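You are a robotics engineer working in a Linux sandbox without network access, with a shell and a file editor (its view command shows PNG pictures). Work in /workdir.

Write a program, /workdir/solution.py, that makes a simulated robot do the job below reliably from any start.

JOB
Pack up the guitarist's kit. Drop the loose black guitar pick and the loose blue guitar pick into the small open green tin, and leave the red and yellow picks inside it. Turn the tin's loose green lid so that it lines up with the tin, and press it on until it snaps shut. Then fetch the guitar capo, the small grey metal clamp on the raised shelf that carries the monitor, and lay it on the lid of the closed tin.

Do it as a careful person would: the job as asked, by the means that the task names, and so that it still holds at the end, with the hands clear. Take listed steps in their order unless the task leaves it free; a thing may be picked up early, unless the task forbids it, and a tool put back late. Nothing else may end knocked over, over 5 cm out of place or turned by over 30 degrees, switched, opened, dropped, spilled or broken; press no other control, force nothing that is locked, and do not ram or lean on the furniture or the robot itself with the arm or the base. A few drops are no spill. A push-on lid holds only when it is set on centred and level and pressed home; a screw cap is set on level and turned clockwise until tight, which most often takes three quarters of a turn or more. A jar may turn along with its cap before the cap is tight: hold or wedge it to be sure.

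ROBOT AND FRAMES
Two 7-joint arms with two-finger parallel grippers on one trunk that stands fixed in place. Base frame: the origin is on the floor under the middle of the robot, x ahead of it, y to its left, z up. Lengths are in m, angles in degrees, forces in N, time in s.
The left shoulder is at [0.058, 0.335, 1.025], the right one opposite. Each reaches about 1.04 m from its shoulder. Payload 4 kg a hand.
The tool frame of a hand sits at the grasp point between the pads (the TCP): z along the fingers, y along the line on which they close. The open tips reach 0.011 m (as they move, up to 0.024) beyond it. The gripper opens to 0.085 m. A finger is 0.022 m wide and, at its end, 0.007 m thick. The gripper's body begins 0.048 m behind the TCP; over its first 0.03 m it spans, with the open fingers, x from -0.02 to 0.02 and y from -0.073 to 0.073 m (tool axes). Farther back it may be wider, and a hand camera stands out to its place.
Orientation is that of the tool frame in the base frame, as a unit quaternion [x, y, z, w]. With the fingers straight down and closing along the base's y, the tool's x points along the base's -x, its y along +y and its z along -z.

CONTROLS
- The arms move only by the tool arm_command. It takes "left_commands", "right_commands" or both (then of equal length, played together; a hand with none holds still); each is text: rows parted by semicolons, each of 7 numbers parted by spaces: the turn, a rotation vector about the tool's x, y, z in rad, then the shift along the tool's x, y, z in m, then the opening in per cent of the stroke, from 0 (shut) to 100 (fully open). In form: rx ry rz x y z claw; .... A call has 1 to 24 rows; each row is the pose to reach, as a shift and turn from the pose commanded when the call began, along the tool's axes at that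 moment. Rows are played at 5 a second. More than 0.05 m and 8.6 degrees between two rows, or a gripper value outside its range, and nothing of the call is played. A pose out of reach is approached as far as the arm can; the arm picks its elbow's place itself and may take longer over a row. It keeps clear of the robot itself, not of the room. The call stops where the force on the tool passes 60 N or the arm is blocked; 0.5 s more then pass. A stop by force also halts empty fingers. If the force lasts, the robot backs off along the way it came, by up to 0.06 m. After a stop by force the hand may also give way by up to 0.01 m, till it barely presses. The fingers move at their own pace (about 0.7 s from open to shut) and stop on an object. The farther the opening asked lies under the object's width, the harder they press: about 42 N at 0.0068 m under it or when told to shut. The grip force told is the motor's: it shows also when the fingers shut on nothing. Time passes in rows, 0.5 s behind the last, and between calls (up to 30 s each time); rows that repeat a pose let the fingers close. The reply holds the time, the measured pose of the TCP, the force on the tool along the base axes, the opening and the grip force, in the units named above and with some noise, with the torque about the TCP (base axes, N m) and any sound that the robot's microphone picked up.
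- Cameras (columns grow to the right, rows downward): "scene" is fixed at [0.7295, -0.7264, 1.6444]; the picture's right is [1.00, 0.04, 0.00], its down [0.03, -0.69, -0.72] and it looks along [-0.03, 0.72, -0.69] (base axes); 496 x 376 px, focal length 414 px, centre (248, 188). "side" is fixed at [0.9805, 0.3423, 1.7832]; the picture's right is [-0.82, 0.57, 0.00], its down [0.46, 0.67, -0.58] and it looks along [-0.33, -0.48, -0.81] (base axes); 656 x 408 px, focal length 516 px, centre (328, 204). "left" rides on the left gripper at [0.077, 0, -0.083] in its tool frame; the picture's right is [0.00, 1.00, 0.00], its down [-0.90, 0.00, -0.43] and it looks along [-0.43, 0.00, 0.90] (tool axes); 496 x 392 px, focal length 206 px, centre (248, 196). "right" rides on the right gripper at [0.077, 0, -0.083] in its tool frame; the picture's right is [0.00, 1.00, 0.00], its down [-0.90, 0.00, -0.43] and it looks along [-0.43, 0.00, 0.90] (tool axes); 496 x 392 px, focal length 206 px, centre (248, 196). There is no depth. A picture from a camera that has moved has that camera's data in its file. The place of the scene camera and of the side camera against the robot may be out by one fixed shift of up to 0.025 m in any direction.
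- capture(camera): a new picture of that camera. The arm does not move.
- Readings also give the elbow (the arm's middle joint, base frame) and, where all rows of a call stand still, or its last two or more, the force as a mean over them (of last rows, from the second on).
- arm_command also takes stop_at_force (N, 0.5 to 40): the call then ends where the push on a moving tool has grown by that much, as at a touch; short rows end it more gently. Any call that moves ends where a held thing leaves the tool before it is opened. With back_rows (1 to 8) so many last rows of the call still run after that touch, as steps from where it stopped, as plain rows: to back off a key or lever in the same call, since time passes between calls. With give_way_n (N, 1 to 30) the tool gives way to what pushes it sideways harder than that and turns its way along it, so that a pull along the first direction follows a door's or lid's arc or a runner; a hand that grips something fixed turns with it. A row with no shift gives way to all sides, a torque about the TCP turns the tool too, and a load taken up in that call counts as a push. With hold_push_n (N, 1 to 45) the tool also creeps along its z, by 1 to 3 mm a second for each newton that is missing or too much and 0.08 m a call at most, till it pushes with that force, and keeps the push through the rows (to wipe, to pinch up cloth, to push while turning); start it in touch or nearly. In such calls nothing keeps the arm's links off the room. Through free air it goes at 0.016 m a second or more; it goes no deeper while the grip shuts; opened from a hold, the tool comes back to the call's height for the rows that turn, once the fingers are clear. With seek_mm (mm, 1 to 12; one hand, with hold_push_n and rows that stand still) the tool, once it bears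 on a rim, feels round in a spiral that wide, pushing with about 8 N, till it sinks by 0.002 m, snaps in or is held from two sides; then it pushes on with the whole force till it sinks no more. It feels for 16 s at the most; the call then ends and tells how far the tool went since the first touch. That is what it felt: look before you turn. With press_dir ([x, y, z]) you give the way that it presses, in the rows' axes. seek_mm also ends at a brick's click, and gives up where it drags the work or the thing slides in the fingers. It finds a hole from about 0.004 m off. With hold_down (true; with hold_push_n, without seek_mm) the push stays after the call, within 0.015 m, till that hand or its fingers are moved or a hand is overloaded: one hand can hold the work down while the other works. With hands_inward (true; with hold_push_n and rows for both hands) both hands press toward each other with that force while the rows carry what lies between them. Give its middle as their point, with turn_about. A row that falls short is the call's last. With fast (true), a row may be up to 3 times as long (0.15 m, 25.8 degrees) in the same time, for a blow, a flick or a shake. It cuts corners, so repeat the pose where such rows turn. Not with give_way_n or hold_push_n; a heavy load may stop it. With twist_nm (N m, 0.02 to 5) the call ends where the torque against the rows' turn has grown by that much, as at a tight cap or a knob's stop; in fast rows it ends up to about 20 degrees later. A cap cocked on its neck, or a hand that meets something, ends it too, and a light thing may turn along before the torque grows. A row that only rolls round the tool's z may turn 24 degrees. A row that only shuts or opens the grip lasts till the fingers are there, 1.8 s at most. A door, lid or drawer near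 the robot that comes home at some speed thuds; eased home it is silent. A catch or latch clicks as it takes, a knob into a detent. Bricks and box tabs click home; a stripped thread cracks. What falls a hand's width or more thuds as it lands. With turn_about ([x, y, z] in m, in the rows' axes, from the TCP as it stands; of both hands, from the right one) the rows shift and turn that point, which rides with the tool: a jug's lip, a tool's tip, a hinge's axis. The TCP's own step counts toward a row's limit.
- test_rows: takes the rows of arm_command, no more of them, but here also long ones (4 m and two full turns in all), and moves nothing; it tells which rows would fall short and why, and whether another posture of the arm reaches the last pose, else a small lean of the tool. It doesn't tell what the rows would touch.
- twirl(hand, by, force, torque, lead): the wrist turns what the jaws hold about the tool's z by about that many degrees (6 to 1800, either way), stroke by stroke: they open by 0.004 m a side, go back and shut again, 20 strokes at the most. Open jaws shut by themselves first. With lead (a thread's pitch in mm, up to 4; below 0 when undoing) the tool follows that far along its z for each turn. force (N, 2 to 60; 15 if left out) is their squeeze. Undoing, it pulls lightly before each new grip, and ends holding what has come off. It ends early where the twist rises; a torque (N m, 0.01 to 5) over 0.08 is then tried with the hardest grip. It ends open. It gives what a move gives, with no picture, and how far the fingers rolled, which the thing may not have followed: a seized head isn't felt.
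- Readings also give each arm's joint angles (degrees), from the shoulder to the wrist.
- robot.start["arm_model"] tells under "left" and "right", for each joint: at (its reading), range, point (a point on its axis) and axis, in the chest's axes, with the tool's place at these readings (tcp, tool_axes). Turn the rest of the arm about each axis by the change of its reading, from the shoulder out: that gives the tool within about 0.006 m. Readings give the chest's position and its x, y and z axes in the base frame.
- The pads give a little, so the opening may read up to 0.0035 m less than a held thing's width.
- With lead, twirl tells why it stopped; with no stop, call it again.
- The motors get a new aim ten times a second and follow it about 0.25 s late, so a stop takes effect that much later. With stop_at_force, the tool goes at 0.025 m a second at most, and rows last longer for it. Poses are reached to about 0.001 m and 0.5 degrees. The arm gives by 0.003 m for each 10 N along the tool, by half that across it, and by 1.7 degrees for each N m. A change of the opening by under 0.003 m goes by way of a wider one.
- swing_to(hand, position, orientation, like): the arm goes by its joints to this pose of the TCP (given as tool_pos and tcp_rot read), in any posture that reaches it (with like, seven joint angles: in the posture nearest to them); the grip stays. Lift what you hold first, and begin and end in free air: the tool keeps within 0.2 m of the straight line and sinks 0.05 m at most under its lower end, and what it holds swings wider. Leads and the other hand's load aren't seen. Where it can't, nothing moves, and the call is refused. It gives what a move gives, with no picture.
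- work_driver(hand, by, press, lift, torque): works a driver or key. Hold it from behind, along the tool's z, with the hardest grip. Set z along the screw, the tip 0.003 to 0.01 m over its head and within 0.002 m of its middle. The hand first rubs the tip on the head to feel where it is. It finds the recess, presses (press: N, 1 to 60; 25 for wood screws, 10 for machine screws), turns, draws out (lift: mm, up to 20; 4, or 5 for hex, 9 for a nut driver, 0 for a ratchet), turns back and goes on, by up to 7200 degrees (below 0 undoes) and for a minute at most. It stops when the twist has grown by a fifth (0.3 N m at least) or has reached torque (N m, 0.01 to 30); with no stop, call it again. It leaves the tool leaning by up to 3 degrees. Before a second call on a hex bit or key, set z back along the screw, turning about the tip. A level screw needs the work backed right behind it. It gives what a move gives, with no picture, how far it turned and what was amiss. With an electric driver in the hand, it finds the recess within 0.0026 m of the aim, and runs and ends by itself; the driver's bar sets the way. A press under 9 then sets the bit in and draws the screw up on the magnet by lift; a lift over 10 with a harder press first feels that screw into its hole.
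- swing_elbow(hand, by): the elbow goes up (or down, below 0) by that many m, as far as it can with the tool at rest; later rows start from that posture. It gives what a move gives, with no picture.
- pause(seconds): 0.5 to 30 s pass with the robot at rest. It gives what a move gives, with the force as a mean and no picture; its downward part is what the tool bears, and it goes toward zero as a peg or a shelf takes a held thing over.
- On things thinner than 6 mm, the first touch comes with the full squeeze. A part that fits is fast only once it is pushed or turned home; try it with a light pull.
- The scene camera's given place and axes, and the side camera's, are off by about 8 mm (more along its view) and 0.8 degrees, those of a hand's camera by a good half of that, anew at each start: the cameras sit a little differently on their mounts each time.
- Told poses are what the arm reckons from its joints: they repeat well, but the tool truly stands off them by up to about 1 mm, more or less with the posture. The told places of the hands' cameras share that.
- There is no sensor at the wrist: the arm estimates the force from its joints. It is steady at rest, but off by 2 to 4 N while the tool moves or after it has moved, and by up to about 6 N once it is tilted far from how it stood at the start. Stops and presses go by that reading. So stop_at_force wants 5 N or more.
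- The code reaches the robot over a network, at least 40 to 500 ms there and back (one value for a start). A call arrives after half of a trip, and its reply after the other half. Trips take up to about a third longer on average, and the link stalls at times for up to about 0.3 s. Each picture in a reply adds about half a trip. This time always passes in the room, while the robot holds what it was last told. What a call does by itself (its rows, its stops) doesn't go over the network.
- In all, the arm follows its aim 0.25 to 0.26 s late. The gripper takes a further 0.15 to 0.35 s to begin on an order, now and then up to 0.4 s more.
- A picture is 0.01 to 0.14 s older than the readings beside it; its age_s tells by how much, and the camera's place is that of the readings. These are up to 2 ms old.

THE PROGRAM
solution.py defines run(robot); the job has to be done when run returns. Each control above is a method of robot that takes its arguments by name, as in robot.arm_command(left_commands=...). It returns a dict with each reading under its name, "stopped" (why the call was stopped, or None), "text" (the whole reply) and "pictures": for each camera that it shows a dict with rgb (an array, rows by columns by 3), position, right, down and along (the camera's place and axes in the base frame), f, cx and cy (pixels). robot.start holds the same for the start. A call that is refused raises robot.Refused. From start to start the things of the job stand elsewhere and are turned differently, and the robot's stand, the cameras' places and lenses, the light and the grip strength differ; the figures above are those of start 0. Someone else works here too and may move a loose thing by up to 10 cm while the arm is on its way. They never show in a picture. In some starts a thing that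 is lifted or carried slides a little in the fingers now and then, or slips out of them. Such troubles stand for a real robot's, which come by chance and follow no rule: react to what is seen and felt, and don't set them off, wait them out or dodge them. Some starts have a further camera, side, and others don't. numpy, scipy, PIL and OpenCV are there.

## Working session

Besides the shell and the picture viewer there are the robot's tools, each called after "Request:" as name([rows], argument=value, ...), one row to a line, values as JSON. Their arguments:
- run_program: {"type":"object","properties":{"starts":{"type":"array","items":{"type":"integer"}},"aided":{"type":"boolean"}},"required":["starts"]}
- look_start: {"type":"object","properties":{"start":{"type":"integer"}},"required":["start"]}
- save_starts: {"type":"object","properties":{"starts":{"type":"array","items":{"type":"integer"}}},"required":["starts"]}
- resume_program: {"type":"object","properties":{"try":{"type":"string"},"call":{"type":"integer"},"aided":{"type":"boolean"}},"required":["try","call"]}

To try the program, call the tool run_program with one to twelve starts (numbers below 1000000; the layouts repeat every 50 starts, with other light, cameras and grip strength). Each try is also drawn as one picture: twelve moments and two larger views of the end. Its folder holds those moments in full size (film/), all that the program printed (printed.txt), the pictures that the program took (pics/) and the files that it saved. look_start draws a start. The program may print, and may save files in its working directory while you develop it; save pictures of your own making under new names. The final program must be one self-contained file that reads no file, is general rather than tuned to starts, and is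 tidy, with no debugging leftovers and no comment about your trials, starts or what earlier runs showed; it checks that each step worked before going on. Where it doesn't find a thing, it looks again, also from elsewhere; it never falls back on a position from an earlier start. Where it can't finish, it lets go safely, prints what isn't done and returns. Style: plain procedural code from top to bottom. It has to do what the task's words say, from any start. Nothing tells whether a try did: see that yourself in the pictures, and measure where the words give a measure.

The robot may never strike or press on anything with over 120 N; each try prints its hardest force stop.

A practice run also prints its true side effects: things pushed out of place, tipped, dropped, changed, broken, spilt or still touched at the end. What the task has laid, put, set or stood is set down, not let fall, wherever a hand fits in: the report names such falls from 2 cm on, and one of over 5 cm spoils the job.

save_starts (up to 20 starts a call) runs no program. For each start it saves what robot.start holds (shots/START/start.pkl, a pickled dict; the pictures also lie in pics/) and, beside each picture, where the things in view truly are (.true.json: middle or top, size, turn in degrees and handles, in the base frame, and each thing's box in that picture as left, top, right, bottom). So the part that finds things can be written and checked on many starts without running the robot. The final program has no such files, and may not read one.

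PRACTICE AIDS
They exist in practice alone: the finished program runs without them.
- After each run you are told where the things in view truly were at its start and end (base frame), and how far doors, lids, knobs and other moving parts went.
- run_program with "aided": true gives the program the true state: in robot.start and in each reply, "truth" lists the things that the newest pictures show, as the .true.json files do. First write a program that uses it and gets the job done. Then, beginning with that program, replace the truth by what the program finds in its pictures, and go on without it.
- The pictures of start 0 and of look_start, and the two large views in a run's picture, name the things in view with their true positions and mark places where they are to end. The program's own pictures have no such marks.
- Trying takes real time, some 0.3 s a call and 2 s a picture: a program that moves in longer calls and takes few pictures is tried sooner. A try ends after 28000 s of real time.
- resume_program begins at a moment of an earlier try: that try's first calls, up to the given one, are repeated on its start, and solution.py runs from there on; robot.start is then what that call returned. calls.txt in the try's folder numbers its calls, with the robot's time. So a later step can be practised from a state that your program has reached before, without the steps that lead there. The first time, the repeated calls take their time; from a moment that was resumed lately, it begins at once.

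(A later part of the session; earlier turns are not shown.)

```bash
cd /workdir && ls && wc -l motion.py seeing.py job.py && cat build.sh
```

```text
__pycache__
aid.py
build.sh
c70.pkl
cal.pkl
cal2.pkl
cams.pkl
capo_stats.pkl
core.py
data.py
dbg.py
desk_stats.pkl
e1.py
e10.py
e11.py
e13.py
e14.py
e15.py
e16.py
e17.py
e18.py
e19.py
e2.py
e20.py
e21.py
e22.py
e23.py
e24.py
e25.py
e26.py
e27.py
e28.py
e29.py
e3.py
e30.py
e31.py
e32.py
e33.py
e34.py
e35.py
e36.py
e37.py
e4.py
e5.py
e6.py
e7.py
e8.py
e9.py
ev.py
ev.sh
exp.sh
fake.py
fakevision.py
job.py
job_024.py
job_049.py
job_056.py
job_064.py
job_071.py
job_072.py
job_079.py
job_080.py
job_088.py
job_091.py
job_100.py
job_108.py
job_112.py
job_aided.py
jobs69.pkl
lib0.py
lib1.py
lib2.py
log.sh
mont.py
motion.py
motion_024.py
motion_049.py
motion_056.py
motion_064.py
motion_071.py
motion_072.py
motion_079.py
motion_080.py
motion_088.py
motion_091.py
motion_100.py
motion_108.py
motion_112.py
motion_aided.py
mounts.pkl
o1.txt
o10.txt
o2.txt
o48.txt
o9.txt
old_solution.py
pics
probe.py
res.sh
rows.pkl
runs
seeing.py
seeing_024.py
seeing_049.py
seeing_056.py
seeing_064.py
seeing_071.py
seeing_072.py
seeing_079.py
seeing_080.py
seeing_088.py
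seeing_091.py
seeing_100.py
seeing_108.py
seeing_112.py
shelf_stats.pkl
shots
show.py
sm.py
solution.py
solution_final_a.py
solution_final_b.py
solution_final_c.py
solution_final_d.py
solution_final_e.py
solution_final_f.py
start0
t1.py
t10.py
t11.py
t12.py
t13.py
t14.py
t15.py
t16.py
t17.py
t18.py
t19.py
t2.py
t20.py
t21.py
t22.py
t23.py
t24.py
t25.py
t26.py
t27.py
t28.py
t29.py
t3.py
t30.py
t31.py
t32.py
t33.py
t34.py
t35.py
t36.py
t37.py
t38.py
t39.py
t4.py
t40.py
t41.py
t42.py
t43.py
t44.py
t45.py
t46.py
t47.py
t48.py
t49.py
t5.py
t50.py
t51.py
t52.py
t53.py
t54.py
t55.py
t56.py
t57.py
t58.py
t59.py
t6.py
t60.py
t61.py
t62.py
t63.py
t64.py
t65.py
t66.py
t67.py
t68.py
t69.py
t7.py
t70.py
t71.py
t72.py
t73.py
t74.py
t75.py
t76.py
t77.py
t8.py
t9.py
tab.py
tab2.py
tab3.py
tj.sh
tr.sh
trace.txt
truth.py
v
  406 motion.py
  379 seeing.py
  884 job.py
 1669 total
#!/bin/sh
cd /workdir
if [ "$1" = final ]; then cat motion.py seeing.py job.py | grep -v '#DEBUG$' | sed 's/#FINAL //' > solution.py
else cat motion.py fake.py seeing.py job.py > solution.py; fi
python3 -m py_compile solution.py && wc -l solution.py
```

```bash
cd /workdir && cat job.py
```

```text
# ---------------------------------------------------------------- looking

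def snapshot(hand):
    reply = state['robot'].capture(camera=hand)
    state['truth'] = reply.get('truth')#DEBUG
    picture = reply['pictures'][hand]
    picture['position'] = picture['position'] - state[hand]['too_high'] * UP
    log_view(hand, picture, reply)#DEBUG
    return make_view(picture, tool_pose(hand), float(read(hand, 'finger_gap')))


def look(hand):
    return corrected(snapshot(hand), state[hand]['mount'], state[hand]['cast'])


def possible(name, place):
    """Whether a thing can lie here: a loose pick on the bare desk, the lid on the tin only after it was handled."""
    if name in state['loose']:
        in_tin = 'tin' in state['places'] and outside(place, state['places']['tin'], TIN) < 0
        return not (in_tin or on_keys(place, 0))
    return name != 'lid' or state['lid_handled'] or not on_tin(place)


def note(views):
    """Records where these views show the boxes and the loose picks; returns the names seen."""
    found = []
    for view in views:
        sightings = find_boxes(view)
        if state['loose']:
            sightings += find_picks(view, DESK + PICK_HEIGHT, WORK_AREA, 0.7)
        found += [(min(quality, 1.5) - apart(place, view['tool'][0]), name, place)
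                  for quality, name, place in sightings]
    seen = {}
    for name in ('tin', state['cover'], *state['loose']):
        place = best([sighting for sighting in found if possible(*sighting[1:])], name)
        if place is not None:
            seen[name] = state['places'][name] = place
    report(seen)#DEBUG
    return list(seen)


def survey():
    """Looks over the desk with both hands, which also shows how each camera sits on its hand and how it tints."""
    views = []
    for hand in SHOULDER:
        own = []
        for x, y, az, lean in LOOKOUTS[:6]:
            if hand_for(y) == hand:
                travel(hand, np.array([x, y, LOOKOUT_HEIGHT]), az, lean, FULL_GAP)
                own.append(snapshot(hand))
        mount = fit_mount(own)
        cast = fit_cast([corrected(view, mount, 0) for view in own])
        state[hand].update(mount=mount, cast=cast)
        say('MOUNT', hand, mount, cast)#DEBUG
        views += [corrected(view, mount, cast) for view in own]
    state['keyboard'] = find_keyboard(views)
    note(views)
    say('KEYBOARD', state['keyboard'])#DEBUG


def hand_for(y):
    return 'left' if y > 0.1 else 'right'


def look_from(spot):
    x, y, az, lean = spot
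    travel(hand_for(y), np.array([x, y, LOOKOUT_HEIGHT]), az, lean, FULL_GAP)
    return look(hand_for(y))


def lookouts(near):
    """Views of the desk from one lookout after another, the nearest first."""
    return map(look_from, sorted(LOOKOUTS, key=lambda spot: apart((spot[0] + 0.1, spot[1]), near)))


def search(name):
    """Looks for a thing that isn't where it was thought to be; tells whether it was found."""
    say('SEARCH', name)#DEBUG
    near = state['places'].pop(name, (0.7, 0.1))
    return any(name in note([view]) for view in lookouts(near))


def search_from(hand, name):
    """Looks for a thing that the hand has just left."""
    state['places'][name] = state[hand]['pos']
    return search(name)


def known(name):
    return name in state['places'] or search(name)


def moved(place, before, period):
    return (apart(place, before) > 0.008 or abs(place[2] - before[2]) > 0.01
            or abs(wrap(place[3] - before[3], period)) > 10)


def refit(view, name):
    """Measures a thing anew at its known place, even if dim or half hidden; tells whether it is there."""
    known_place = state['places'][name]
    if name in state['loose']:
        found = find_picks(view, known_place[2], around(known_place, 0.03), 0.3)
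        found = [pick for pick in found if pick[1] == name and not moved(pick[2], known_place, 360)]
    else:
        found = fit_box(view, name, known_place, (0.01, 0.01, 0, 6), (0.002, 0.002, 1, 2), 0.35)
    state['places'].update({name: place for _, _, place in found})
    report({name: place for _, _, place in found})#DEBUG
    return bool(found)


# ---------------------------------------------------------------- making room

def let_go(hand):
    move(hand, gap=min(FULL_GAP, read(hand, 'finger_gap') + 0.016), hold=2)
    lift_clear(hand, DESK + 0.07)


def free_spot(hand):
    """The nearest point at the hand's height that lies over a free part of the desk, with a free way to it."""
    arm, options = state[hand], []
    boxes = [place for name, place in state['places'].items() if name not in state['loose']]
    for spot in filter(free_desk, desk_grid(arm['pos'][2])):
        if all(apart(spot, box) > 0.125 for box in boxes) and reachable(hand, spot, arm['az'], arm['lean']):
            way = np.linspace(arm['pos'], spot, 8)
            blocked = sum(crowding(pos, arm['az'], arm['lean'], arm['gap'], None) for pos in way)
            options.append((apart(spot, arm['pos']) + blocked / 200, spot))
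    return min(options, key=lambda option: option[0])[1] if options else arm['pos']


def set_aside(hand, holds):
    """Lays what the hand still holds on the nearest free part of the desk, and lifts the hand away."""
    if holds(hand):
        carry(hand, free_spot(hand), None, None, holds)
    if holds(hand):
        feel_down(hand, at_height(state[hand]['pos'], DESK))
    let_go(hand)


def touch_top(hand, place):
    """Sets the shut fingertips on a thing; tells whether they got down to it."""
    az, lean = state[hand]['az'], state[hand]['lean']
    pos = place[:3] - toe(az, lean, 0)
    move(hand, gap=0, hold=2)
    move(hand, aim(hand, pos) + 0.012 * UP, az, lean, stop_at_force=8)
    return feel_down(hand, at_height(state[hand]['pos'], pos[2] - 0.006)) < 0.013


def plan_slide(place, name):
    """The hand, heading and lean that get the fingertips onto a thing, and how far past its middle; or None."""
    options = []
    for hand, az, lean, past in itertools.product(SHOULDER, range(-90, 91, 10), (25, 35, 45, 55), (5, 2, -1)):
        pos = place[:3] + past / 1000 * unit(az) - toe(az, lean, 0)
        if in_reach(hand, pos + 0.035 * UP, az, lean) and clearance(pos, az, lean, 0, furniture()) > -0.002:
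            cost = crowding(pos, az, lean, 0, name) + lean / 60 + abs(wrap(az - bearing(hand, pos))) / 120 - past / 7
            options.append((cost, hand, az, lean, past / 1000))
    return min(options)[1:] if options else None


def drag(hand, point, by):
    """Sets the fingertips on a thing at this point and draws it over the desk, so far or else to a free spot."""
    if touch_top(hand, point):
        rise(hand, -0.004)
        move(hand, free_spot(hand) if by is None else state[hand]['pos'] + by, step=0.006, stop_at_force=15)
    rise(hand, 0.05)


def slide(name, by=None):
    """One go at dragging a pick or the lid to where it can be gripped; tells whether it is worth going on."""
    expected = state['places'][name]
    plan = plan_slide(expected, name)
    say('SLIDE', name, plan)#DEBUG
    if plan is None:
        return False
    hand, az, lean, past = plan
    above = expected[:3] + past * unit(az) - toe(az, lean, 0) + 0.035 * UP
    travel(hand, above - 0.06 * unit(az), az, lean, 0)
    note([look(hand)])
    if moved(state['places'][name], expected, 180):
        return True
    move(hand, above)
    drag(hand, state['places'].pop(name)[:3] + past * unit(az), by)
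    return search_from(hand, name)


# ---------------------------------------------------------------- picks

def pinch_pose(pick, way, flip, lean):
    """TCP and heading that put the fingertips' low corners on the desk at both ends of a pinch."""
    turn, width, forward, left, _ = PINCHES[way]
    az = pick[3] + turn + flip
    middle = pick[:3] + forward * unit(pick[3]) + left * unit(pick[3] + 90) - PICK_HEIGHT * UP
    return middle - PICK_HEIGHT / np.tan(np.radians(2 * lean)) * unit(az) - toe(az, lean, width + 0.007), az


def plan_pinch(name, misses, goes):
    """The hand, way, side and lean that reach the pick with most room, or None; ways tried in vain cost more."""
    pick, options = state['places'][name], []
    for hand, way, flip, lean in itertools.product(SHOULDER, range(len(PINCHES)), (-90, 90), (17, 23, 29, 35, 42, 49)):
        pos, az = pinch_pose(pick, way, flip, lean)
        tight = crowding(pos, az, lean, PINCHES[way][1] + 0.007, name)
        if reachable(hand, pos, az, lean, 0.03) and tight < 5:
            in_vain = max(misses.count((hand, way, flip)), goes.count((hand, way, flip)) - 1)
            cost = (tight + 1.1 * (way > 0) + abs(lean - PINCHES[way][4]) / 50 + 0.2 * state[hand]['parked']
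                    + abs(wrap(az - bearing(hand, pos))) / 120 + 0.25 * in_vain)
            options.append((cost, hand, way, flip, lean))
    return min(options)[1:] if options else None


def holds_pick(hand):
    return read(hand, 'finger_force') > 0.45


def topple(hand, pos):
    """Lays a pick flat that may have landed on its edge, where it hardly shows from above."""
    move(hand, pos + 0.012 * UP, gap=0.036, stop_at_force=8)
    for gap in (0.012, 0.036):
        move(hand, gap=gap, hold=2)


def pinch(name, plan, misses):
    """One go at lifting a pick by its rim; tells whether the hand holds it."""
    hand, way, flip, lean = plan
    expected, width = state['places'][name], PINCHES[way][1]
    pos, az = pinch_pose(expected, way, flip, lean)
    travel(hand, pos + 0.03 * UP, az, lean, 0.05)
    view = look(hand)
    if name not in note([view]) and not refit(view, name):
        if misses:
            topple(hand, pos)
        misses.append((hand, way, flip))
        search(name)
        return False
    if moved(state['places'][name], expected, 360):
        return False
    pos, az = pinch_pose(state['places'][name], way, flip, lean)
    # After misses the aim varies, in case the camera is off.
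    pos = aim(hand, pos) + (0, 0, -0.001, 0.001, -0.002)[len(misses) % 5] * unit(az)
    move(hand, pos + 0.015 * UP, az, gap=width + 0.007, stop_at_force=8)
    if touch_desk(hand, pos):
        # A light squeeze holds the thin rim; a hard one rides over it.
        rise(hand, -0.0015, gap=width - (0.0015, 0.0019, 0.0012)[len(misses) % 3], hold=2)
        rise(hand, 0.01, step=0.004)
        say('PINCH', name, plan, holds_pick(hand))#DEBUG
        if holds_pick(hand):
            return True
    misses.append((hand, way, flip))
    move(hand, gap=width + 0.007, hold=1)
    return False


def over_tin(hand, z):
    """A pose with the fingertips over the middle of the tin, as near to the present lean as reach allows."""
    tin = state['places']['tin']
    for aside, lean in itertools.product((0, 25, -25, 50), np.arange(state[hand]['lean'], 62, 3)):
        az = bearing(hand, tin) + aside
        pos = at_height(tin, z) - toe(az, lean, 0.024)
        if reachable(hand, pos, az, lean, 0.02):
            break
    return pos, az, lean


def bring_to_tin(hand):
    """Carries the held pick low to the tin and down into it; tells whether it got there."""
    rise(hand, 0.022, step=0.01)
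    for _ in range(4):
        expected = state['places']['tin']
        avoid = state['keyboard'] + [(place, LID) for name, place in state['places'].items() if name == 'lid']
        if not carry_over_desk(hand, *over_tin(hand, DESK + 0.032), holds_pick, avoid):
            break
        view = look(hand)
        if 'tin' not in note([view]) and not refit(view, 'tin'):
            arm = state[hand]
            carry(hand, *stand_off(hand, arm['pos'], arm['az'], arm['lean'], 0.07), None, holds_pick)
            if 'tin' not in note([look(hand)]):
                del state['places']['tin']
                break
        if apart(state['places']['tin'], expected) < 0.012:
            pos, az, lean = over_tin(hand, TIN_FLOOR + 0.007)
            above = at_height(pos, state[hand]['pos'][2])
            return carry(hand, above, az, lean, holds_pick) and feel_down(hand, pos) < 0.008
    set_aside(hand, holds_pick)
    return False


def seen_in_tin(view, name):
    found = find_picks(view, TIN_FLOOR + 0.003, around(state['places']['tin'], 0.045), 0.38)
    say('INTIN', [(round(float(q), 2), n) for q, n, _ in found])#DEBUG
    return any(colour == name and outside(place, state['places']['tin'], TIN) < -0.01 for _, colour, place in found)


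def seen_on_rim(view, name):
    """The place of a pick that lies across a corner of the tin's rim, or None."""
    tin, found = state['places']['tin'], []
    for sighting in find_picks(view, tin[2] + PICK_HEIGHT, around(tin, 0.06), 0.38):
        from_walls = TIN[:2] / 2 - abs(level_axes(tin[3]) @ (sighting[2] - tin)[:2])
        if from_walls.min() > -0.002 and from_walls.max() < 0.016:
            found.append(sighting)
    return best(found, name)


def wipe_in(hand, pick):
    """Draws a pick off the rim into the tin with the fingertips."""
    say('WIPE', pick)#DEBUG
    inward = unit(heading_to(pick, state['places']['tin']))
    travel(hand, *over_tin(hand, DESK + 0.05), 0)
    touch_top(hand, pick[:3] + 0.003 * inward)
    move(hand, state[hand]['pos'] + 0.015 * inward - 0.002 * UP, step=0.003, stop_at_force=15)
    rise(hand, 0.04)


def landing(hand, name, let_go_inside):
    """Looks where a pick went that has left the fingers: 'tin', 'desk' or None."""
    for view in itertools.chain([look(hand)], lookouts(tcp(hand))):
        on_desk, tin_known = name in note([view]), 'tin' in state['places']
        on_rim = seen_on_rim(view, name) if tin_known else None
        if on_rim is not None:
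            wipe_in(hand, on_rim)
        elif tin_known and (let_go_inside or not on_desk) and seen_in_tin(view, name):
            return 'tin'
        elif on_desk:
            return 'desk'
    return 'tin' if let_go_inside else None


def stow_pick(name):
    """Puts one loose pick into the tin; tells whether it is in there."""
    misses, goes, let_go_inside = [], [], False
    for _ in range(30):
        if not (known('tin') and known(name)):
            return let_go_inside
        plan = plan_pinch(name, misses, goes)
        if plan is None:
            if not slide(name):
                return False
            continue
        goes.append(plan[:3])
        if not pinch(name, plan, misses):
            continue
        hand = plan[0]
        let_go_inside = bring_to_tin(hand)
        say('CARRIED', name, let_go_inside)#DEBUG
        move(hand, gap=state[hand]['gap'] + 0.008, hold=2)
        lift_clear(hand, DESK + 0.075)
        move(hand, gap=0.07, hold=1)
        where = landing(hand, name, let_go_inside)
        if where != 'desk':
            return where == 'tin'
    return False


# ---------------------------------------------------------------- lid

def lid_pose(place, toward, lean):
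    """TCP and heading for jaws that span the width of a lid lying at this place."""
    az = facing(place, toward)
    back = min(0.008, 0.003 / np.tan(np.radians(lean)) - 0.003 * np.tan(np.radians(lean)))
    return place[:3] - (LID[2] - 0.001) * UP - back * unit(az) - toe(az, lean, LID[1]), az
< truncated lines 360-549 >
...]['lid'], state['places']['tin']
    if apart(lid, tin) < 0.02 and abs(wrap(lid[3] - tin[3], 180)) < 6:
        state['places']['tin'] = np.array([lid[0], lid[1], tin[2], lid[3]])
        travel(hand, *over_tin(hand, CLOSED_TOP + 0.03), 0)
        press_lid(hand)


def put_lid_on(hand, lid_az, tin_az, lean):
    """One go at closing the tin. A lid on the tin or hard by it is only brought to a free part of the desk."""
    flat = lies_flat(state['places']['lid'])
    pos, az = lid_pose(seat(state['places']['tin']), tin_az, lean)
    # Measured from the pose in which the lid will go on, the camera's errors cancel.
    if flat and not inspect(hand, 'tin', pos + 0.018 * UP, az, lean):
        return
    measured = state['places']['tin']
    pos, az = lid_pose(state['places']['lid'], lid_az, lean)
    if not inspect(hand, 'lid', pos + 0.035 * UP, az, lean):
        return
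    # A glimpse of the tin from over the lid counts only if it shows a clear move.
    if flat and apart(state['places']['tin'], measured) < 0.02:
        state['places']['tin'] = measured
    lid, tin = state['places']['lid'], state['places']['tin']
    state['lid_handled'] = True
    if lies_flat(lid) and clearance(*lid_pose(lid, lid_az, lean), lean, 0.078, [(tin, TIN)]) < 0.001:
        slide('lid')
        return
    lid = bring_lid(hand, tin, tin_az, lean) if take_lid(hand, lid_az, lean) and flat else None
    if lid is not None and seat_lid(hand, lid, tin):
        move(hand, gap=0.078, hold=2)
        rise(hand, 0.03)
        if not state['snapped']:
            press_lid(hand)
    else:
        set_aside(hand, holds_lid)
        if not state['snapped'] and search_from(hand, 'lid') and flat:
            press_if_lined_up(hand)


def seen_shut(plan):
    """Whether the tin is seen with its lid on after the snap, at first from the pose in which the lid went on."""
    state.update(cover='closed tin', places={'closed tin': seat(state['places']['tin'])})
    if plan is None:
        return search('closed tin')
    hand, _, az, lean = plan
    pos, az = lid_pose(state['places']['closed tin'], az, lean)
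    inspect(hand, 'closed tin', pos + 0.03 * UP, az, lean)
    return 'closed tin' in state['places']


def close_tin():
    """Puts the lid on the tin and presses it home; tells whether it snapped and is seen shut."""
    state['snapped'], home, goes, going_on = False, None, [], True
    for _ in range(16):
        if not (going_on and known('lid') and known('tin')):
            return False
        plan = plan_lid(state['places']['tin'], goes)
        say('LID', plan)#DEBUG
        if plan is None:
            home = state['places']['tin'] if home is None else home
            going_on = bring_in_reach(home)
        else:
            goes.append(plan)
            put_lid_on(*plan)
        if state['snapped']:
            return seen_shut(plan)
    return False


# ---------------------------------------------------------------- capo

def capo_pose(capo, flip, lean):
    """TCP and heading for jaws that span the length of the capo's bar or, a quarter turn on, the capo's width."""
    az = capo[3] + flip
    middle, span, shut = CAPO_GRIPS[flip % 180]
    pos = capo[:3] - (BAR[2] - 0.002) * UP + middle * unit(capo[3]) - toe(az, lean, span)
    while min(clearance(pos, az, lean, gap, state['keyboard']) for gap in (shut, span, FULL_GAP)) < 0.002:
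        pos = pos + 0.001 * UP
    return pos, az


def holds_capo(hand):
    return read(hand, 'finger_force') > 3 and read(hand, 'finger_gap') > 0.012


def capo_on(lid, heading):
    return np.array([lid[0], lid[1], CLOSED_TOP + BAR[2], heading])


def plan_laying(hand, flip, lean):
    """Cost and heading at which this grip lays the capo on the lid, lengthwise if reach allows; or None."""
    lid, options = state['places']['closed tin'], []
    for heading in range(-180, 180, 10):
        pos, az = capo_pose(capo_on(lid, heading), flip, lean)
        if reachable(hand, pos, az, lean, 0.035):
            cost = abs(wrap(heading + 90 - lid[3], 180)) / 100 + (wrap(az - bearing(hand, pos)) / 50) ** 2
            options.append((cost + max(0, 0.02 - clearance(pos, az, lean, FULL_GAP, furniture())) * 200, heading))
    return min(options) if options else None


def turns_over(flip, lean):
    return flip % 180 == 90 and lean == TURNING_OVER[0]


def plan_capo(capo, misses):
    """The hand, side and lean with which the capo can be lifted and laid on the lid; grips that missed cost more."""
    options = []
    leans = (55, 62) if capo[2] > SHELF else (20, 30, 40, 50, 58)
    for hand, flip, lean in itertools.product(SHOULDER, (0, 90, 180, 270), leans):
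        pos, az = capo_pose(capo, flip, lean)
        laying = reachable(hand, pos + 0.01 * UP, az, lean, 0.02) and plan_laying(hand, flip, lean)
        if laying:
            cost = (crowding(pos, az, lean, FULL_GAP, None) + abs(wrap(az - bearing(hand, pos))) / 120 + laying[0] / 3
                    + (lean > 55) + 1.5 * misses.count(flip) + 4 * (not capo[4] and not turns_over(flip, lean)))
            options.append((cost, hand, flip, lean))
    return min(options)[1:] if options else None


def capo_on_shelf(view):
    return best(find_capo(view, SHELF + BAR[2], SHELF_AREA), 'capo')


def capo_below(view, area):
    """The place of a capo that lies on the closed tin or, within an area, on the desk or the keyboard; or None."""
    found = find_capo(view, CLOSED_TOP + BAR[2], around(state['places']['closed tin'], 0.04))
    found += find_capo(view, DESK + BAR[2], area)
    found += [sighting for sighting in find_capo(view, KEYS + BAR[2], area) if on_keys(sighting[2], 0.01)]
    return best([sighting for sighting in found
                 if sum(apart(sighting[2], place) < 0.015 for place in state['no_capo']) < 2], 'capo')


def capo_near(view, expected):
    """The capo's place in a close view, or None. Where it is expected a dim sighting will do, except on the keys."""
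    capo = capo_on_shelf(view) if expected[2] > SHELF else capo_below(view, around(expected, 0.12))
    # Against the keys, its outline tells less than the change that it has made.
    if expected is state['fallen'] and (capo is None or on_keys(capo, 0.03)):
        return expected
    if capo is not None or on_keys(expected, 0.01):
        return capo
    dim = find_capo(view, expected[2], around(expected, 0.07), 1.25)
    return best([sighting for sighting in dim if apart(sighting[2], expected) < 0.012], 'capo')


def capo_fallen():
    """The place of a capo that has come to lie below the shelf since the first look there, or None."""
    found = find_fallen(state['below_shelf'], map(look_from, BELOW_LOOKOUTS))
    state['fallen'] = best([each for each in found if apart(each[2], state['places']['closed tin']) > 0.1], 'capo')
    say('FALLEN', [(n * CELL ** 2, p) for n, _, p in found])#DEBUG
    report({'capo': state['fallen']})#DEBUG
    return state['fallen']


def search_capo(near):
    """Looks for the capo round a point: on the shelf if the point is that high, then below it and over the desk."""
    say('SEARCH capo', near)#DEBUG
    if near[2] > SHELF:
        for x, y in SHELF_LOOKOUTS:
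            travel('right', np.array([x, y, SHELF + 0.085]), 0, 55, FULL_GAP)
            capo = capo_on_shelf(look('right'))
            if capo is not None:
                return capo
    if near[1] < BELOW_SHELF[1][1] and capo_fallen() is not None:
        return state['fallen']
    for view in lookouts(near):
        capo = capo_below(view, WHOLE_DESK)
        if capo is not None:
            return capo
    return None


def take_capo(capo, plan, misses):
    """Grips the capo and lifts it. Returns its place, or None where that is in doubt, and whether it is held."""
    hand, flip, lean = plan
    pos, az = capo_pose(capo, flip, lean)
    travel(hand, pos + 0.03 * UP - 0.015 * unit(az), az, lean, FULL_GAP)
    seen = capo_near(look(hand), capo)
    report({'capo': seen})#DEBUG
    if seen is None:
        state['no_capo'].append(capo)
    elif moved(seen, capo, 360):
        return seen, False
    else:
        pos, az = capo_pose(seen, flip, lean)
        pos = aim(hand, pos)
        move(hand, pos + 0.022 * UP, az, stop_at_force=8)
        if feel_down(hand, pos) < 0.006:
            move(hand, gap=CAPO_GRIPS[flip % 180][2], hold=2)
            if carry(hand, state[hand]['pos'] + 0.012 * UP, az, lean, holds_capo, 0.005):
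                return seen, True
        move(hand, gap=FULL_GAP, hold=2)
        rise(hand, 0.025)
    misses.append(flip)
    return None, False


def look_past_capo(hand, flip):
    """A view with the held capo left out."""
    view, heading = look(hand), state[hand]['az'] - flip
    held = [*(tcp(hand) - capo_pose(np.array([0, 0, 0, heading]), flip, state[hand]['lean'])[0]), heading]
    hide(view, to_pixels(view, 1.1 * capo_outline(True), [held]))
    return view


def bring_capo(hand, flip, lean):
    """Carries the held capo to the closed tin and lowers it onto the lid; tells whether it rests there."""
    arm = state[hand]
    level = capo_pose(capo_on((0, 0), 0), flip, lean)[0][2] + 0.028
    if arm['pos'][2] > SHELF and not carry(hand, np.array([0.84, *arm['pos'][1:]]), 0, lean, holds_capo):
        return False
    if not carry(hand, at_height(arm['pos'], level), None, lean, holds_capo):
        return False
    for _ in range(4):
        expected, laying = state['places']['closed tin'], plan_laying(hand, flip, lean)
        if laying is None:
            return False
        pos, az = capo_pose(capo_on(expected, laying[1]), flip, lean)
        for distance in (0.11, 0.17):
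            spot, heading = stand_off(hand, at_height(pos, level), az, lean, distance)
            if not carry_over_desk(hand, spot, heading, lean, holds_capo, state['keyboard']):
                return False
            view = look_past_capo(hand, flip)
            if 'closed tin' in note([view]) or refit(view, 'closed tin'):
                break
        else:
            return False
        if apart(state['places']['closed tin'], expected) < 0.012:
            pos = pos + at_height(state['places']['closed tin'] - expected, 0)
            if not carry(hand, at_height(pos, level), az, lean, holds_capo):
                return False
            # A drooping capo touches early and is levelled by the next push.
            for _ in range(3):
                if feel_down(hand, pos - 0.006 * UP) < 0.01:
                    break
            return holds_capo(hand)
    return False


def turn_over(hand, flip, lean):
    """Takes the overturned capo to where there is room and, if the grip allows, tips it right side up."""
    arm, options = state[hand], []
    for spot, az in itertools.product(desk_grid(DESK + 0.085), range(-120, 121, 30)):
        room = spot[0] > 0.59 and not on_keys(spot, 0.09) and apart(spot, state['places']['closed tin']) > 0.15
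        if room and all(reachable(hand, spot, az, each) for each in (lean, *TURNING_OVER)):
            cost = sum(crowding(spot - 0.04 * UP, az, each, FULL_GAP, None) for each in TURNING_OVER)
            options.append((cost + apart(spot, arm['pos']) + abs(abs(az - bearing(hand, spot)) - 80) / 100, spot, az))
    if options:
        _, spot, az = min(options, key=lambda option: option[0])
        say('TURN OVER', spot, az)#DEBUG
        last_lean = TURNING_OVER[1] if turns_over(flip, lean) else lean
        way = (at_height(arm['pos'], spot[2]), None, lean), (spot, az, lean), (spot, az, last_lean)
        if all(carry(hand, *pose, holds_capo) for pose in way):
            feel_down(hand, at_height(spot, DESK + 0.01))
            move(hand, gap=FULL_GAP, hold=2)


def draw_out(capo):
    """Drags a capo that has fallen hard by the rack into the open; returns its new place, or None."""
    point = np.array([min(capo[0], BEFORE_RACK + 0.04), capo[1], capo[2] + 0.003])
    plan = plan_slide(point, None) if capo[2] < SHELF and capo[0] > BEFORE_RACK + 0.005 else None
    say('DRAW OUT', plan)#DEBUG
    if plan is None:
        return None
    hand, az, lean, _ = plan
    travel(hand, point - toe(az, lean, 0) + 0.03 * UP, az, lean, 0)
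    drag(hand, point, [BEFORE_RACK - capo[0], 0, 0])
    return search_capo(tcp(hand))


def lay_capo():
    """Fetches the capo and lays it on the lid; tells whether it is seen lying there."""
    state['below_shelf'] = [look_from(spot) for spot in BELOW_LOOKOUTS]
    capo, misses = search_capo(np.array([0.9, -0.3, SHELF + BAR[2]])), []
    for _ in range(16):
        if capo is None:
            return False
        plan = plan_capo(capo, misses)
        say('CAPO', capo, plan)#DEBUG
        if plan is None:
            capo = draw_out(capo)
            continue
        hand = plan[0]
        capo, held = take_capo(capo, plan, misses)
        laid = held and capo[4] and bring_capo(*plan)
        if held: say('LAID', laid)#DEBUG
        if laid:
            let_go(hand)
            capo = capo_near(look(hand), capo_on(state['places']['closed tin'], 0))
        elif held:
            if not capo[4]:
                turn_over(*plan)
            tin_missed = capo[4] and holds_capo(hand)
            set_aside(hand, holds_capo)
            capo = search_capo(tcp(hand))
            if tin_missed and not search('closed tin'):
                return False
        if capo is None:
            capo = search_capo(tcp(hand))
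        report({'capo': capo})#DEBUG
        lid = state['places']['closed tin']
        if laid and capo is not None and capo[4] and capo[2] > CLOSED_TOP and apart(capo, lid) < 0.016:
            return True
    return False


# ---------------------------------------------------------------- the job

def pack(todo):
    """Takes the steps in their order, and strikes each off the list once it is seen to be done."""
    survey()
    for name in ('black', 'blue'):
        if stow_pick(name):
            state['loose'].remove(name)
            state['places'].pop(name, None)
            todo.remove(f'{name} pick into the tin')
    if not state['loose'] and close_tin():
        todo.remove('lid pressed on')
        if lay_capo():
            todo.remove('capo on the lid')


def run(robot):
    state.update(robot=robot, reply=robot.start, places={}, keyboard=[], loose=['black', 'blue'],
                 cover='lid', lid_handled=False, snapped=False, no_capo=[], fallen=None)
    for hand in SHOULDER:
        state[hand] = {'gap': FULL_GAP, 'parked': False, 'too_high': 0.0}
        adopt(hand, *tool_pose(hand))
    todo = ['black pick into the tin', 'blue pick into the tin', 'lid pressed on', 'capo on the lid']
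    try:
        pack(todo)
    except robot.Refused as refusal:
        print('The robot refused a call:', refusal)
        for hand in filter(holds_pick, SHOULDER):
            set_aside(hand, holds_pick)
    finally: dump()#DEBUG
    for hand in SHOULDER:
        park(hand)
    print('Not done: ' + ', '.join(todo) if todo else 'Done.')
```

```bash
cd /workdir && ./build.sh final && awk 'length>120' solution.py; grep -n 'DEBUG\|say(\|truth\|open(\|report(\|trace(' solution.py; cp solution.py solution_final_g.py; for f in motion seeing job; do cp $f.py ${f}_117.py; done; ls runs | tail -30; ls runs | sed 's/.*_start//' | sort -n | uniq | tail -40 | tr '\n' ' '
```

```text
1639 solution.py
114_start1120
114_start1121
114_start1122
114_start1124
114_start1125
114_start1126
114_start1128
114_start1129
115_start1119
115_start1120
115_start14
115_start22
115_start3
115_start31
115_start35
115_start46
115_start6
115_start8
115_start927
115_start940
116_start14
116_start22
116_start3
116_start31
116_start35
116_start46
116_start6
116_start8
116_start927
116_start940
937 938 940 944 1001 1007 1012 1018 1023 1027 1031 1035 1038 1040 1042 1046 1100 1102 1103 1104 1105 1106 1108 1109 1110 1111 1113 1114 1115 1116 1117 1119 1120 1121 1122 1124 1125 1126 1128 1129 
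```

```bash
cd /workdir && sed -n 355,555p job.py
```

```text
def lid_pose(place, toward, lean):
    """TCP and heading for jaws that span the width of a lid lying at this place."""
    az = facing(place, toward)
    back = min(0.008, 0.003 / np.tan(np.radians(lean)) - 0.003 * np.tan(np.radians(lean)))
    return place[:3] - (LID[2] - 0.001) * UP - back * unit(az) - toe(az, lean, LID[1]), az


def seat(tin):
    """The lid's place on a closed tin."""
    return np.array([tin[0], tin[1], CLOSED_TOP, tin[3]])


def plan_lid(tin, goes=()):
    """The hand, the headings at the lid and at a tin standing here, and the lean; ways often tried cost more."""
    lid, options = state['places']['lid'], []
    only_lifting = not lies_flat(lid)
    for hand, lean, flip, tin_flip in itertools.product(SHOULDER, range(12, 53, 5), (0, 180), (0, 180)):
        pos, az = lid_pose(lid, lid[3] + flip, lean)
        end, end_az = lid_pose(seat(tin), tin[3] + tin_flip, lean)
        seatable = only_lifting or reachable(hand, end + [0.007, 0, 0], end_az, lean, 0.02)
        if seatable and reachable(hand, pos, az, lean, 0.035):
            in_vain = sum(1 + (go[3] == lean) for go in goes if go[0] == hand)
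            cost = (crowding(pos, az, lean, 0.078, 'lid') + lean / 30 + 0.15 * max(0, in_vain - 6)
                    + max(0, 0.02 - clearance(end, end_az, lean, 0.078, furniture())) * 200
                    + (abs(wrap(az - bearing(hand, pos))) + abs(wrap(end_az - bearing(hand, end)))) / 200)
            options.append((cost, hand, az, end_az, lean))
    return min(options)[1:] if options else None


def inspect(hand, name, pos, az, lean):
    """Looks at a box from a pose close to it, or else from farther off; tells whether it is where it was expected."""
    expected = state['places'][name]
    travel(hand, pos, az, lean, FULL_GAP)
    view = look(hand)
    if name in note([view]) or refit(view, name):
        return not moved(state['places'][name], expected, 180)
    if not search(name) or moved(state['places'][name], expected, 180):
        return False
    travel(hand, pos, az, lean, FULL_GAP)
    return True


def wall_pose(tin, side, flip, lean):
    """TCP and heading for jaws astride the end wall that lies on this side of the tin."""
    side = facing(tin, side)
    return tin[:3] + (TIN[0] / 2 - 0.001) * unit(side) - 0.009 * UP - toe(side + flip, lean, 0), side + flip


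def plan_nudge(home):
    """The least pull and turn that bring the tin within reach but keep it near its home, and the grip for it."""
    tin, options = state['places']['tin'], []
    for size, sense in itertools.product(range(7, 23, 3), (1, -1, 0)):
        way = np.array([-PULL, 0, 0, sense])
        goal = tin + size * way
        if apart(goal, home) > 0.042 or abs(wrap(goal[3] - home[3], 180)) > 23 or not plan_lid(goal - 4 * way):
            continue
        in_the_way = sum(max(0, 0.003 + overlap(goal, TIN, *box))
                         for box in state['keyboard'] + [(state['places']['lid'], LID)])
        for hand, side, flip, lean in itertools.product(SHOULDER, (tin[3], tin[3] + 180), (90, -90), range(20, 56, 5)):
            pos, az = wall_pose(tin, side, flip, lean)
            if reachable(hand, pos, az, lean, 0.04) and reachable(hand, *wall_pose(goal, side, flip, lean), lean):
                cost = size / 10 + (sense == 0) + lean / 60 + 100 * in_the_way + crowding(pos, az, lean, 0.02, 'tin')
                options.append((cost, size * way, hand, side, flip, lean))
    return min(options, key=lambda option: option[0])[1:] if options else None


def nudge_tin(by, hand, side, flip, lean):
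    """Slides the tin over the desk by its wall."""
    pos, az = wall_pose(state['places']['tin'], side, flip, lean)
    if not inspect(hand, 'tin', pos + 0.04 * UP, az, lean):
        return
    tin = state['places']['tin']
    pos, az = wall_pose(tin, side, flip, lean)
    pos = aim(hand, pos)
    move(hand, pos + 0.03 * UP, az, gap=0.02, hold=2)
    if feel_down(hand, pos) < 0.004:
        move(hand, gap=0, hold=2)
        move(hand, *wall_pose(tin + by, side, flip, lean), step=0.003, stop_at_force=10)
        move(hand, gap=0.016, hold=2)
    rise(hand, 0.04)
    inspect(hand, 'tin', state[hand]['pos'], state[hand]['az'], lean)


def bring_in_reach(home):
    """One go at moving the tin or the lid to where a hand can work on it; tells whether it is worth going on."""
    if on_tin(state['places']['lid']):
        return slide('lid', [-0.015, 0, 0])
    nudge = plan_nudge(home)
    say('NUDGE', nudge)#DEBUG
    if nudge is None:
        return not free_desk(state['places']['lid']) and slide('lid')
    nudge_tin(*nudge)
    return True


def holds_lid(hand):
    """Whether the jaws grip the lid; the tin is narrower."""
    return read(hand, 'finger_force') > 3 and read(hand, 'finger_gap') > 0.0635


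def lies_flat(lid):
    return lid[2] < DESK + LID[2] + 0.004 and not on_tin(lid)


def lid_grip(lid, tin, az):
    """Where to grip a lid, and the roll of the jaws. A lid that leans on the tin needs them low or aslant."""
    if lies_flat(lid) or apart(lid, tin) < 0.03:
        return lid, 0
    ahead, left = min((rim(tin, TIN) - lid[:2]) @ level_axes(az).T / LID[:2], key=np.linalg.norm)
    if abs(left) > abs(ahead):
        return np.array([lid[0], lid[1], DESK + 0.021, lid[3]]), np.copysign(18, left)
    lower = min(0.008, lid[2] - DESK - LID[2])
    return lid + [*(0.015 * unit(facing(lid, heading_to(tin, lid))) - lower * UP), 0], 0


def take_lid(hand, az, lean):
    """Grips the lid across its width and lifts it; tells whether the hand holds it."""
    lid, roll = lid_grip(state['places']['lid'], state['places']['tin'], facing(state['places']['lid'], az))
    pos, az = lid_pose(lid, az, lean)
    roll = next((share * roll for share in (1, 0.7, 0.4) if in_reach(hand, pos, az, lean, share * roll)), 0)
    level = pos[2] + CLOSED_TOP + 0.02 - lid[2]
    pos = aim(hand, lid[:3] + frame(az, lean, roll) @ frame(az, lean).T @ (pos - lid[:3]))
    move(hand, pos + 0.015 * UP, az, gap=0.078 if lies_flat(lid) else FULL_GAP, roll=roll, stop_at_force=8)
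    if lies_flat(lid) and not touch_desk(hand, at_height(pos, DESK - toe(az, lean, 0.078)[2])):
        return False
    if feel_down(hand, pos, roll=roll) > 0.005:
        return False
    move(hand, gap=0.055, roll=roll, hold=2)
    return holds_lid(hand) and carry(hand, at_height(state[hand]['pos'], level), az, lean, holds_lid, 0.01)


def held_lid(hand, view):
    """The place of the lid in the fingers, or None."""
    az, lean = state[hand]['az'], state[hand]['lean']
    guess = [*(tcp(hand) - lid_pose(np.array([0, 0, 0, az]), az, lean)[0]), az]
    return best(fit_box(view, 'lid', guess, (0.014, 0.014, 0.008, 4), (0.002, 0.002, 0.002, 2), 0.3), 'lid')


def bring_lid(hand, tin, az, lean):
    """Brings the held lid to just short of the tin; returns the lid's place if the tin is still there, else None."""
    pos, az = lid_pose(seat(tin), az, lean)
    if not carry_over_desk(hand, *stand_off(hand, pos + 0.02 * UP, az, lean, 0.1), lean, holds_lid, state['keyboard']):
        return None
    view = look(hand)
    lid = held_lid(hand, view)
    if lid is None:
        return None
    hide(view, to_pixels(view, rectangle(LID), lid[None]))
    if fit_box(view, 'tin', tin, (0.003, 0.003, 0, 2), (0.0015, 0.0015, 1, 1), 0.35, enough=0.68):
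        return lid
    seen = 'tin' in note([view]) or refit(view, 'tin')
    return lid if seen and not moved(state['places']['tin'], tin, 180) else None


def seat_lid(hand, lid, tin):
    """Puts the held lid on: tipped, it hooks a corner over the tin's, draws the tin into line and comes level."""
    arm = state[hand]
    az = facing(tin, arm['az'])
    lining_up = Rotation.from_rotvec(np.radians(wrap(tin[3] - lid[3], 180)) * UP)
    grip, axes = lining_up.apply(arm['pos'] - lid[:3]), lining_up.as_matrix() @ arm['axes']
    ahead, across = unit(az), unit(az + np.copysign(90, wrap(bearing(hand, tin) - az)))
    corner = -LID[0] / 2 * ahead - LID[1] / 2 * across - LID[2] * UP
    roomy = reachable(hand, *lid_pose(seat(tin), az, arm['lean']), arm['lean'] + TIPPING[0])
    slope = np.cross(np.radians(TIPPING if roomy else LEAST_TIPPING) @ [ahead, across], UP)
    poses = []
    for shift, up, tipped in HOOKING:
        tip = Rotation.from_rotvec(tipped * slope)
        point = at_height(tin[:3] + corner, tin[2]) + (shift * (ahead + across) + up * UP) / 1000
        poses.append((point + tip.apply(grip - corner), tip.as_matrix() @ axes))
    if not carry(hand, poses[0][0], az, arm['lean'], holds_lid, 0.02):
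        return False
    play(hand, poses, stop_at_force=9)
    if holds_lid(hand):
        feel_down(hand, at_height(arm['pos'], CLOSED_TOP - 0.002 + grip[2]))
    state['places']['tin'] = tin + [*(HOOKING[-1][0] - 1) * (ahead + across) / 1000, 0]
    return holds_lid(hand)


def press_lid(hand):
    """Presses the seated lid home; if it doesn't snap, looks where it lies."""
    touch_top(hand, seat(state['places']['tin']))
    for push in (25, 38):
        if not state['snapped']:
            move(hand, hold=7, hold_push_n=push, press_dir=(state[hand]['axes'].T @ -UP).tolist())
    # A push leaves the commanded pose deeper than the measured one, by an amount that only shows in free air.
    rise(hand, 0.05, hold=2)
    adopt(hand, *tool_pose(hand))
    say('SNAP', state['snapped'])#DEBUG
    if not state['snapped']:
        search_from(hand, 'lid')


def press_if_lined_up(hand):
    """Presses a lid home that has slipped from the fingers onto the tin, if it lies in line with it."""
    lid, tin = state['places']['lid'], state['places']['tin']
    if apart(lid, tin) < 0.02 and abs(wrap(lid[3] - tin[3], 180)) < 6:
        state['places']['tin'] = np.array([lid[0], lid[1], tin[2], lid[3]])
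        travel(hand, *over_tin(hand, CLOSED_TOP + 0.03), 0)
        press_lid(hand)
```

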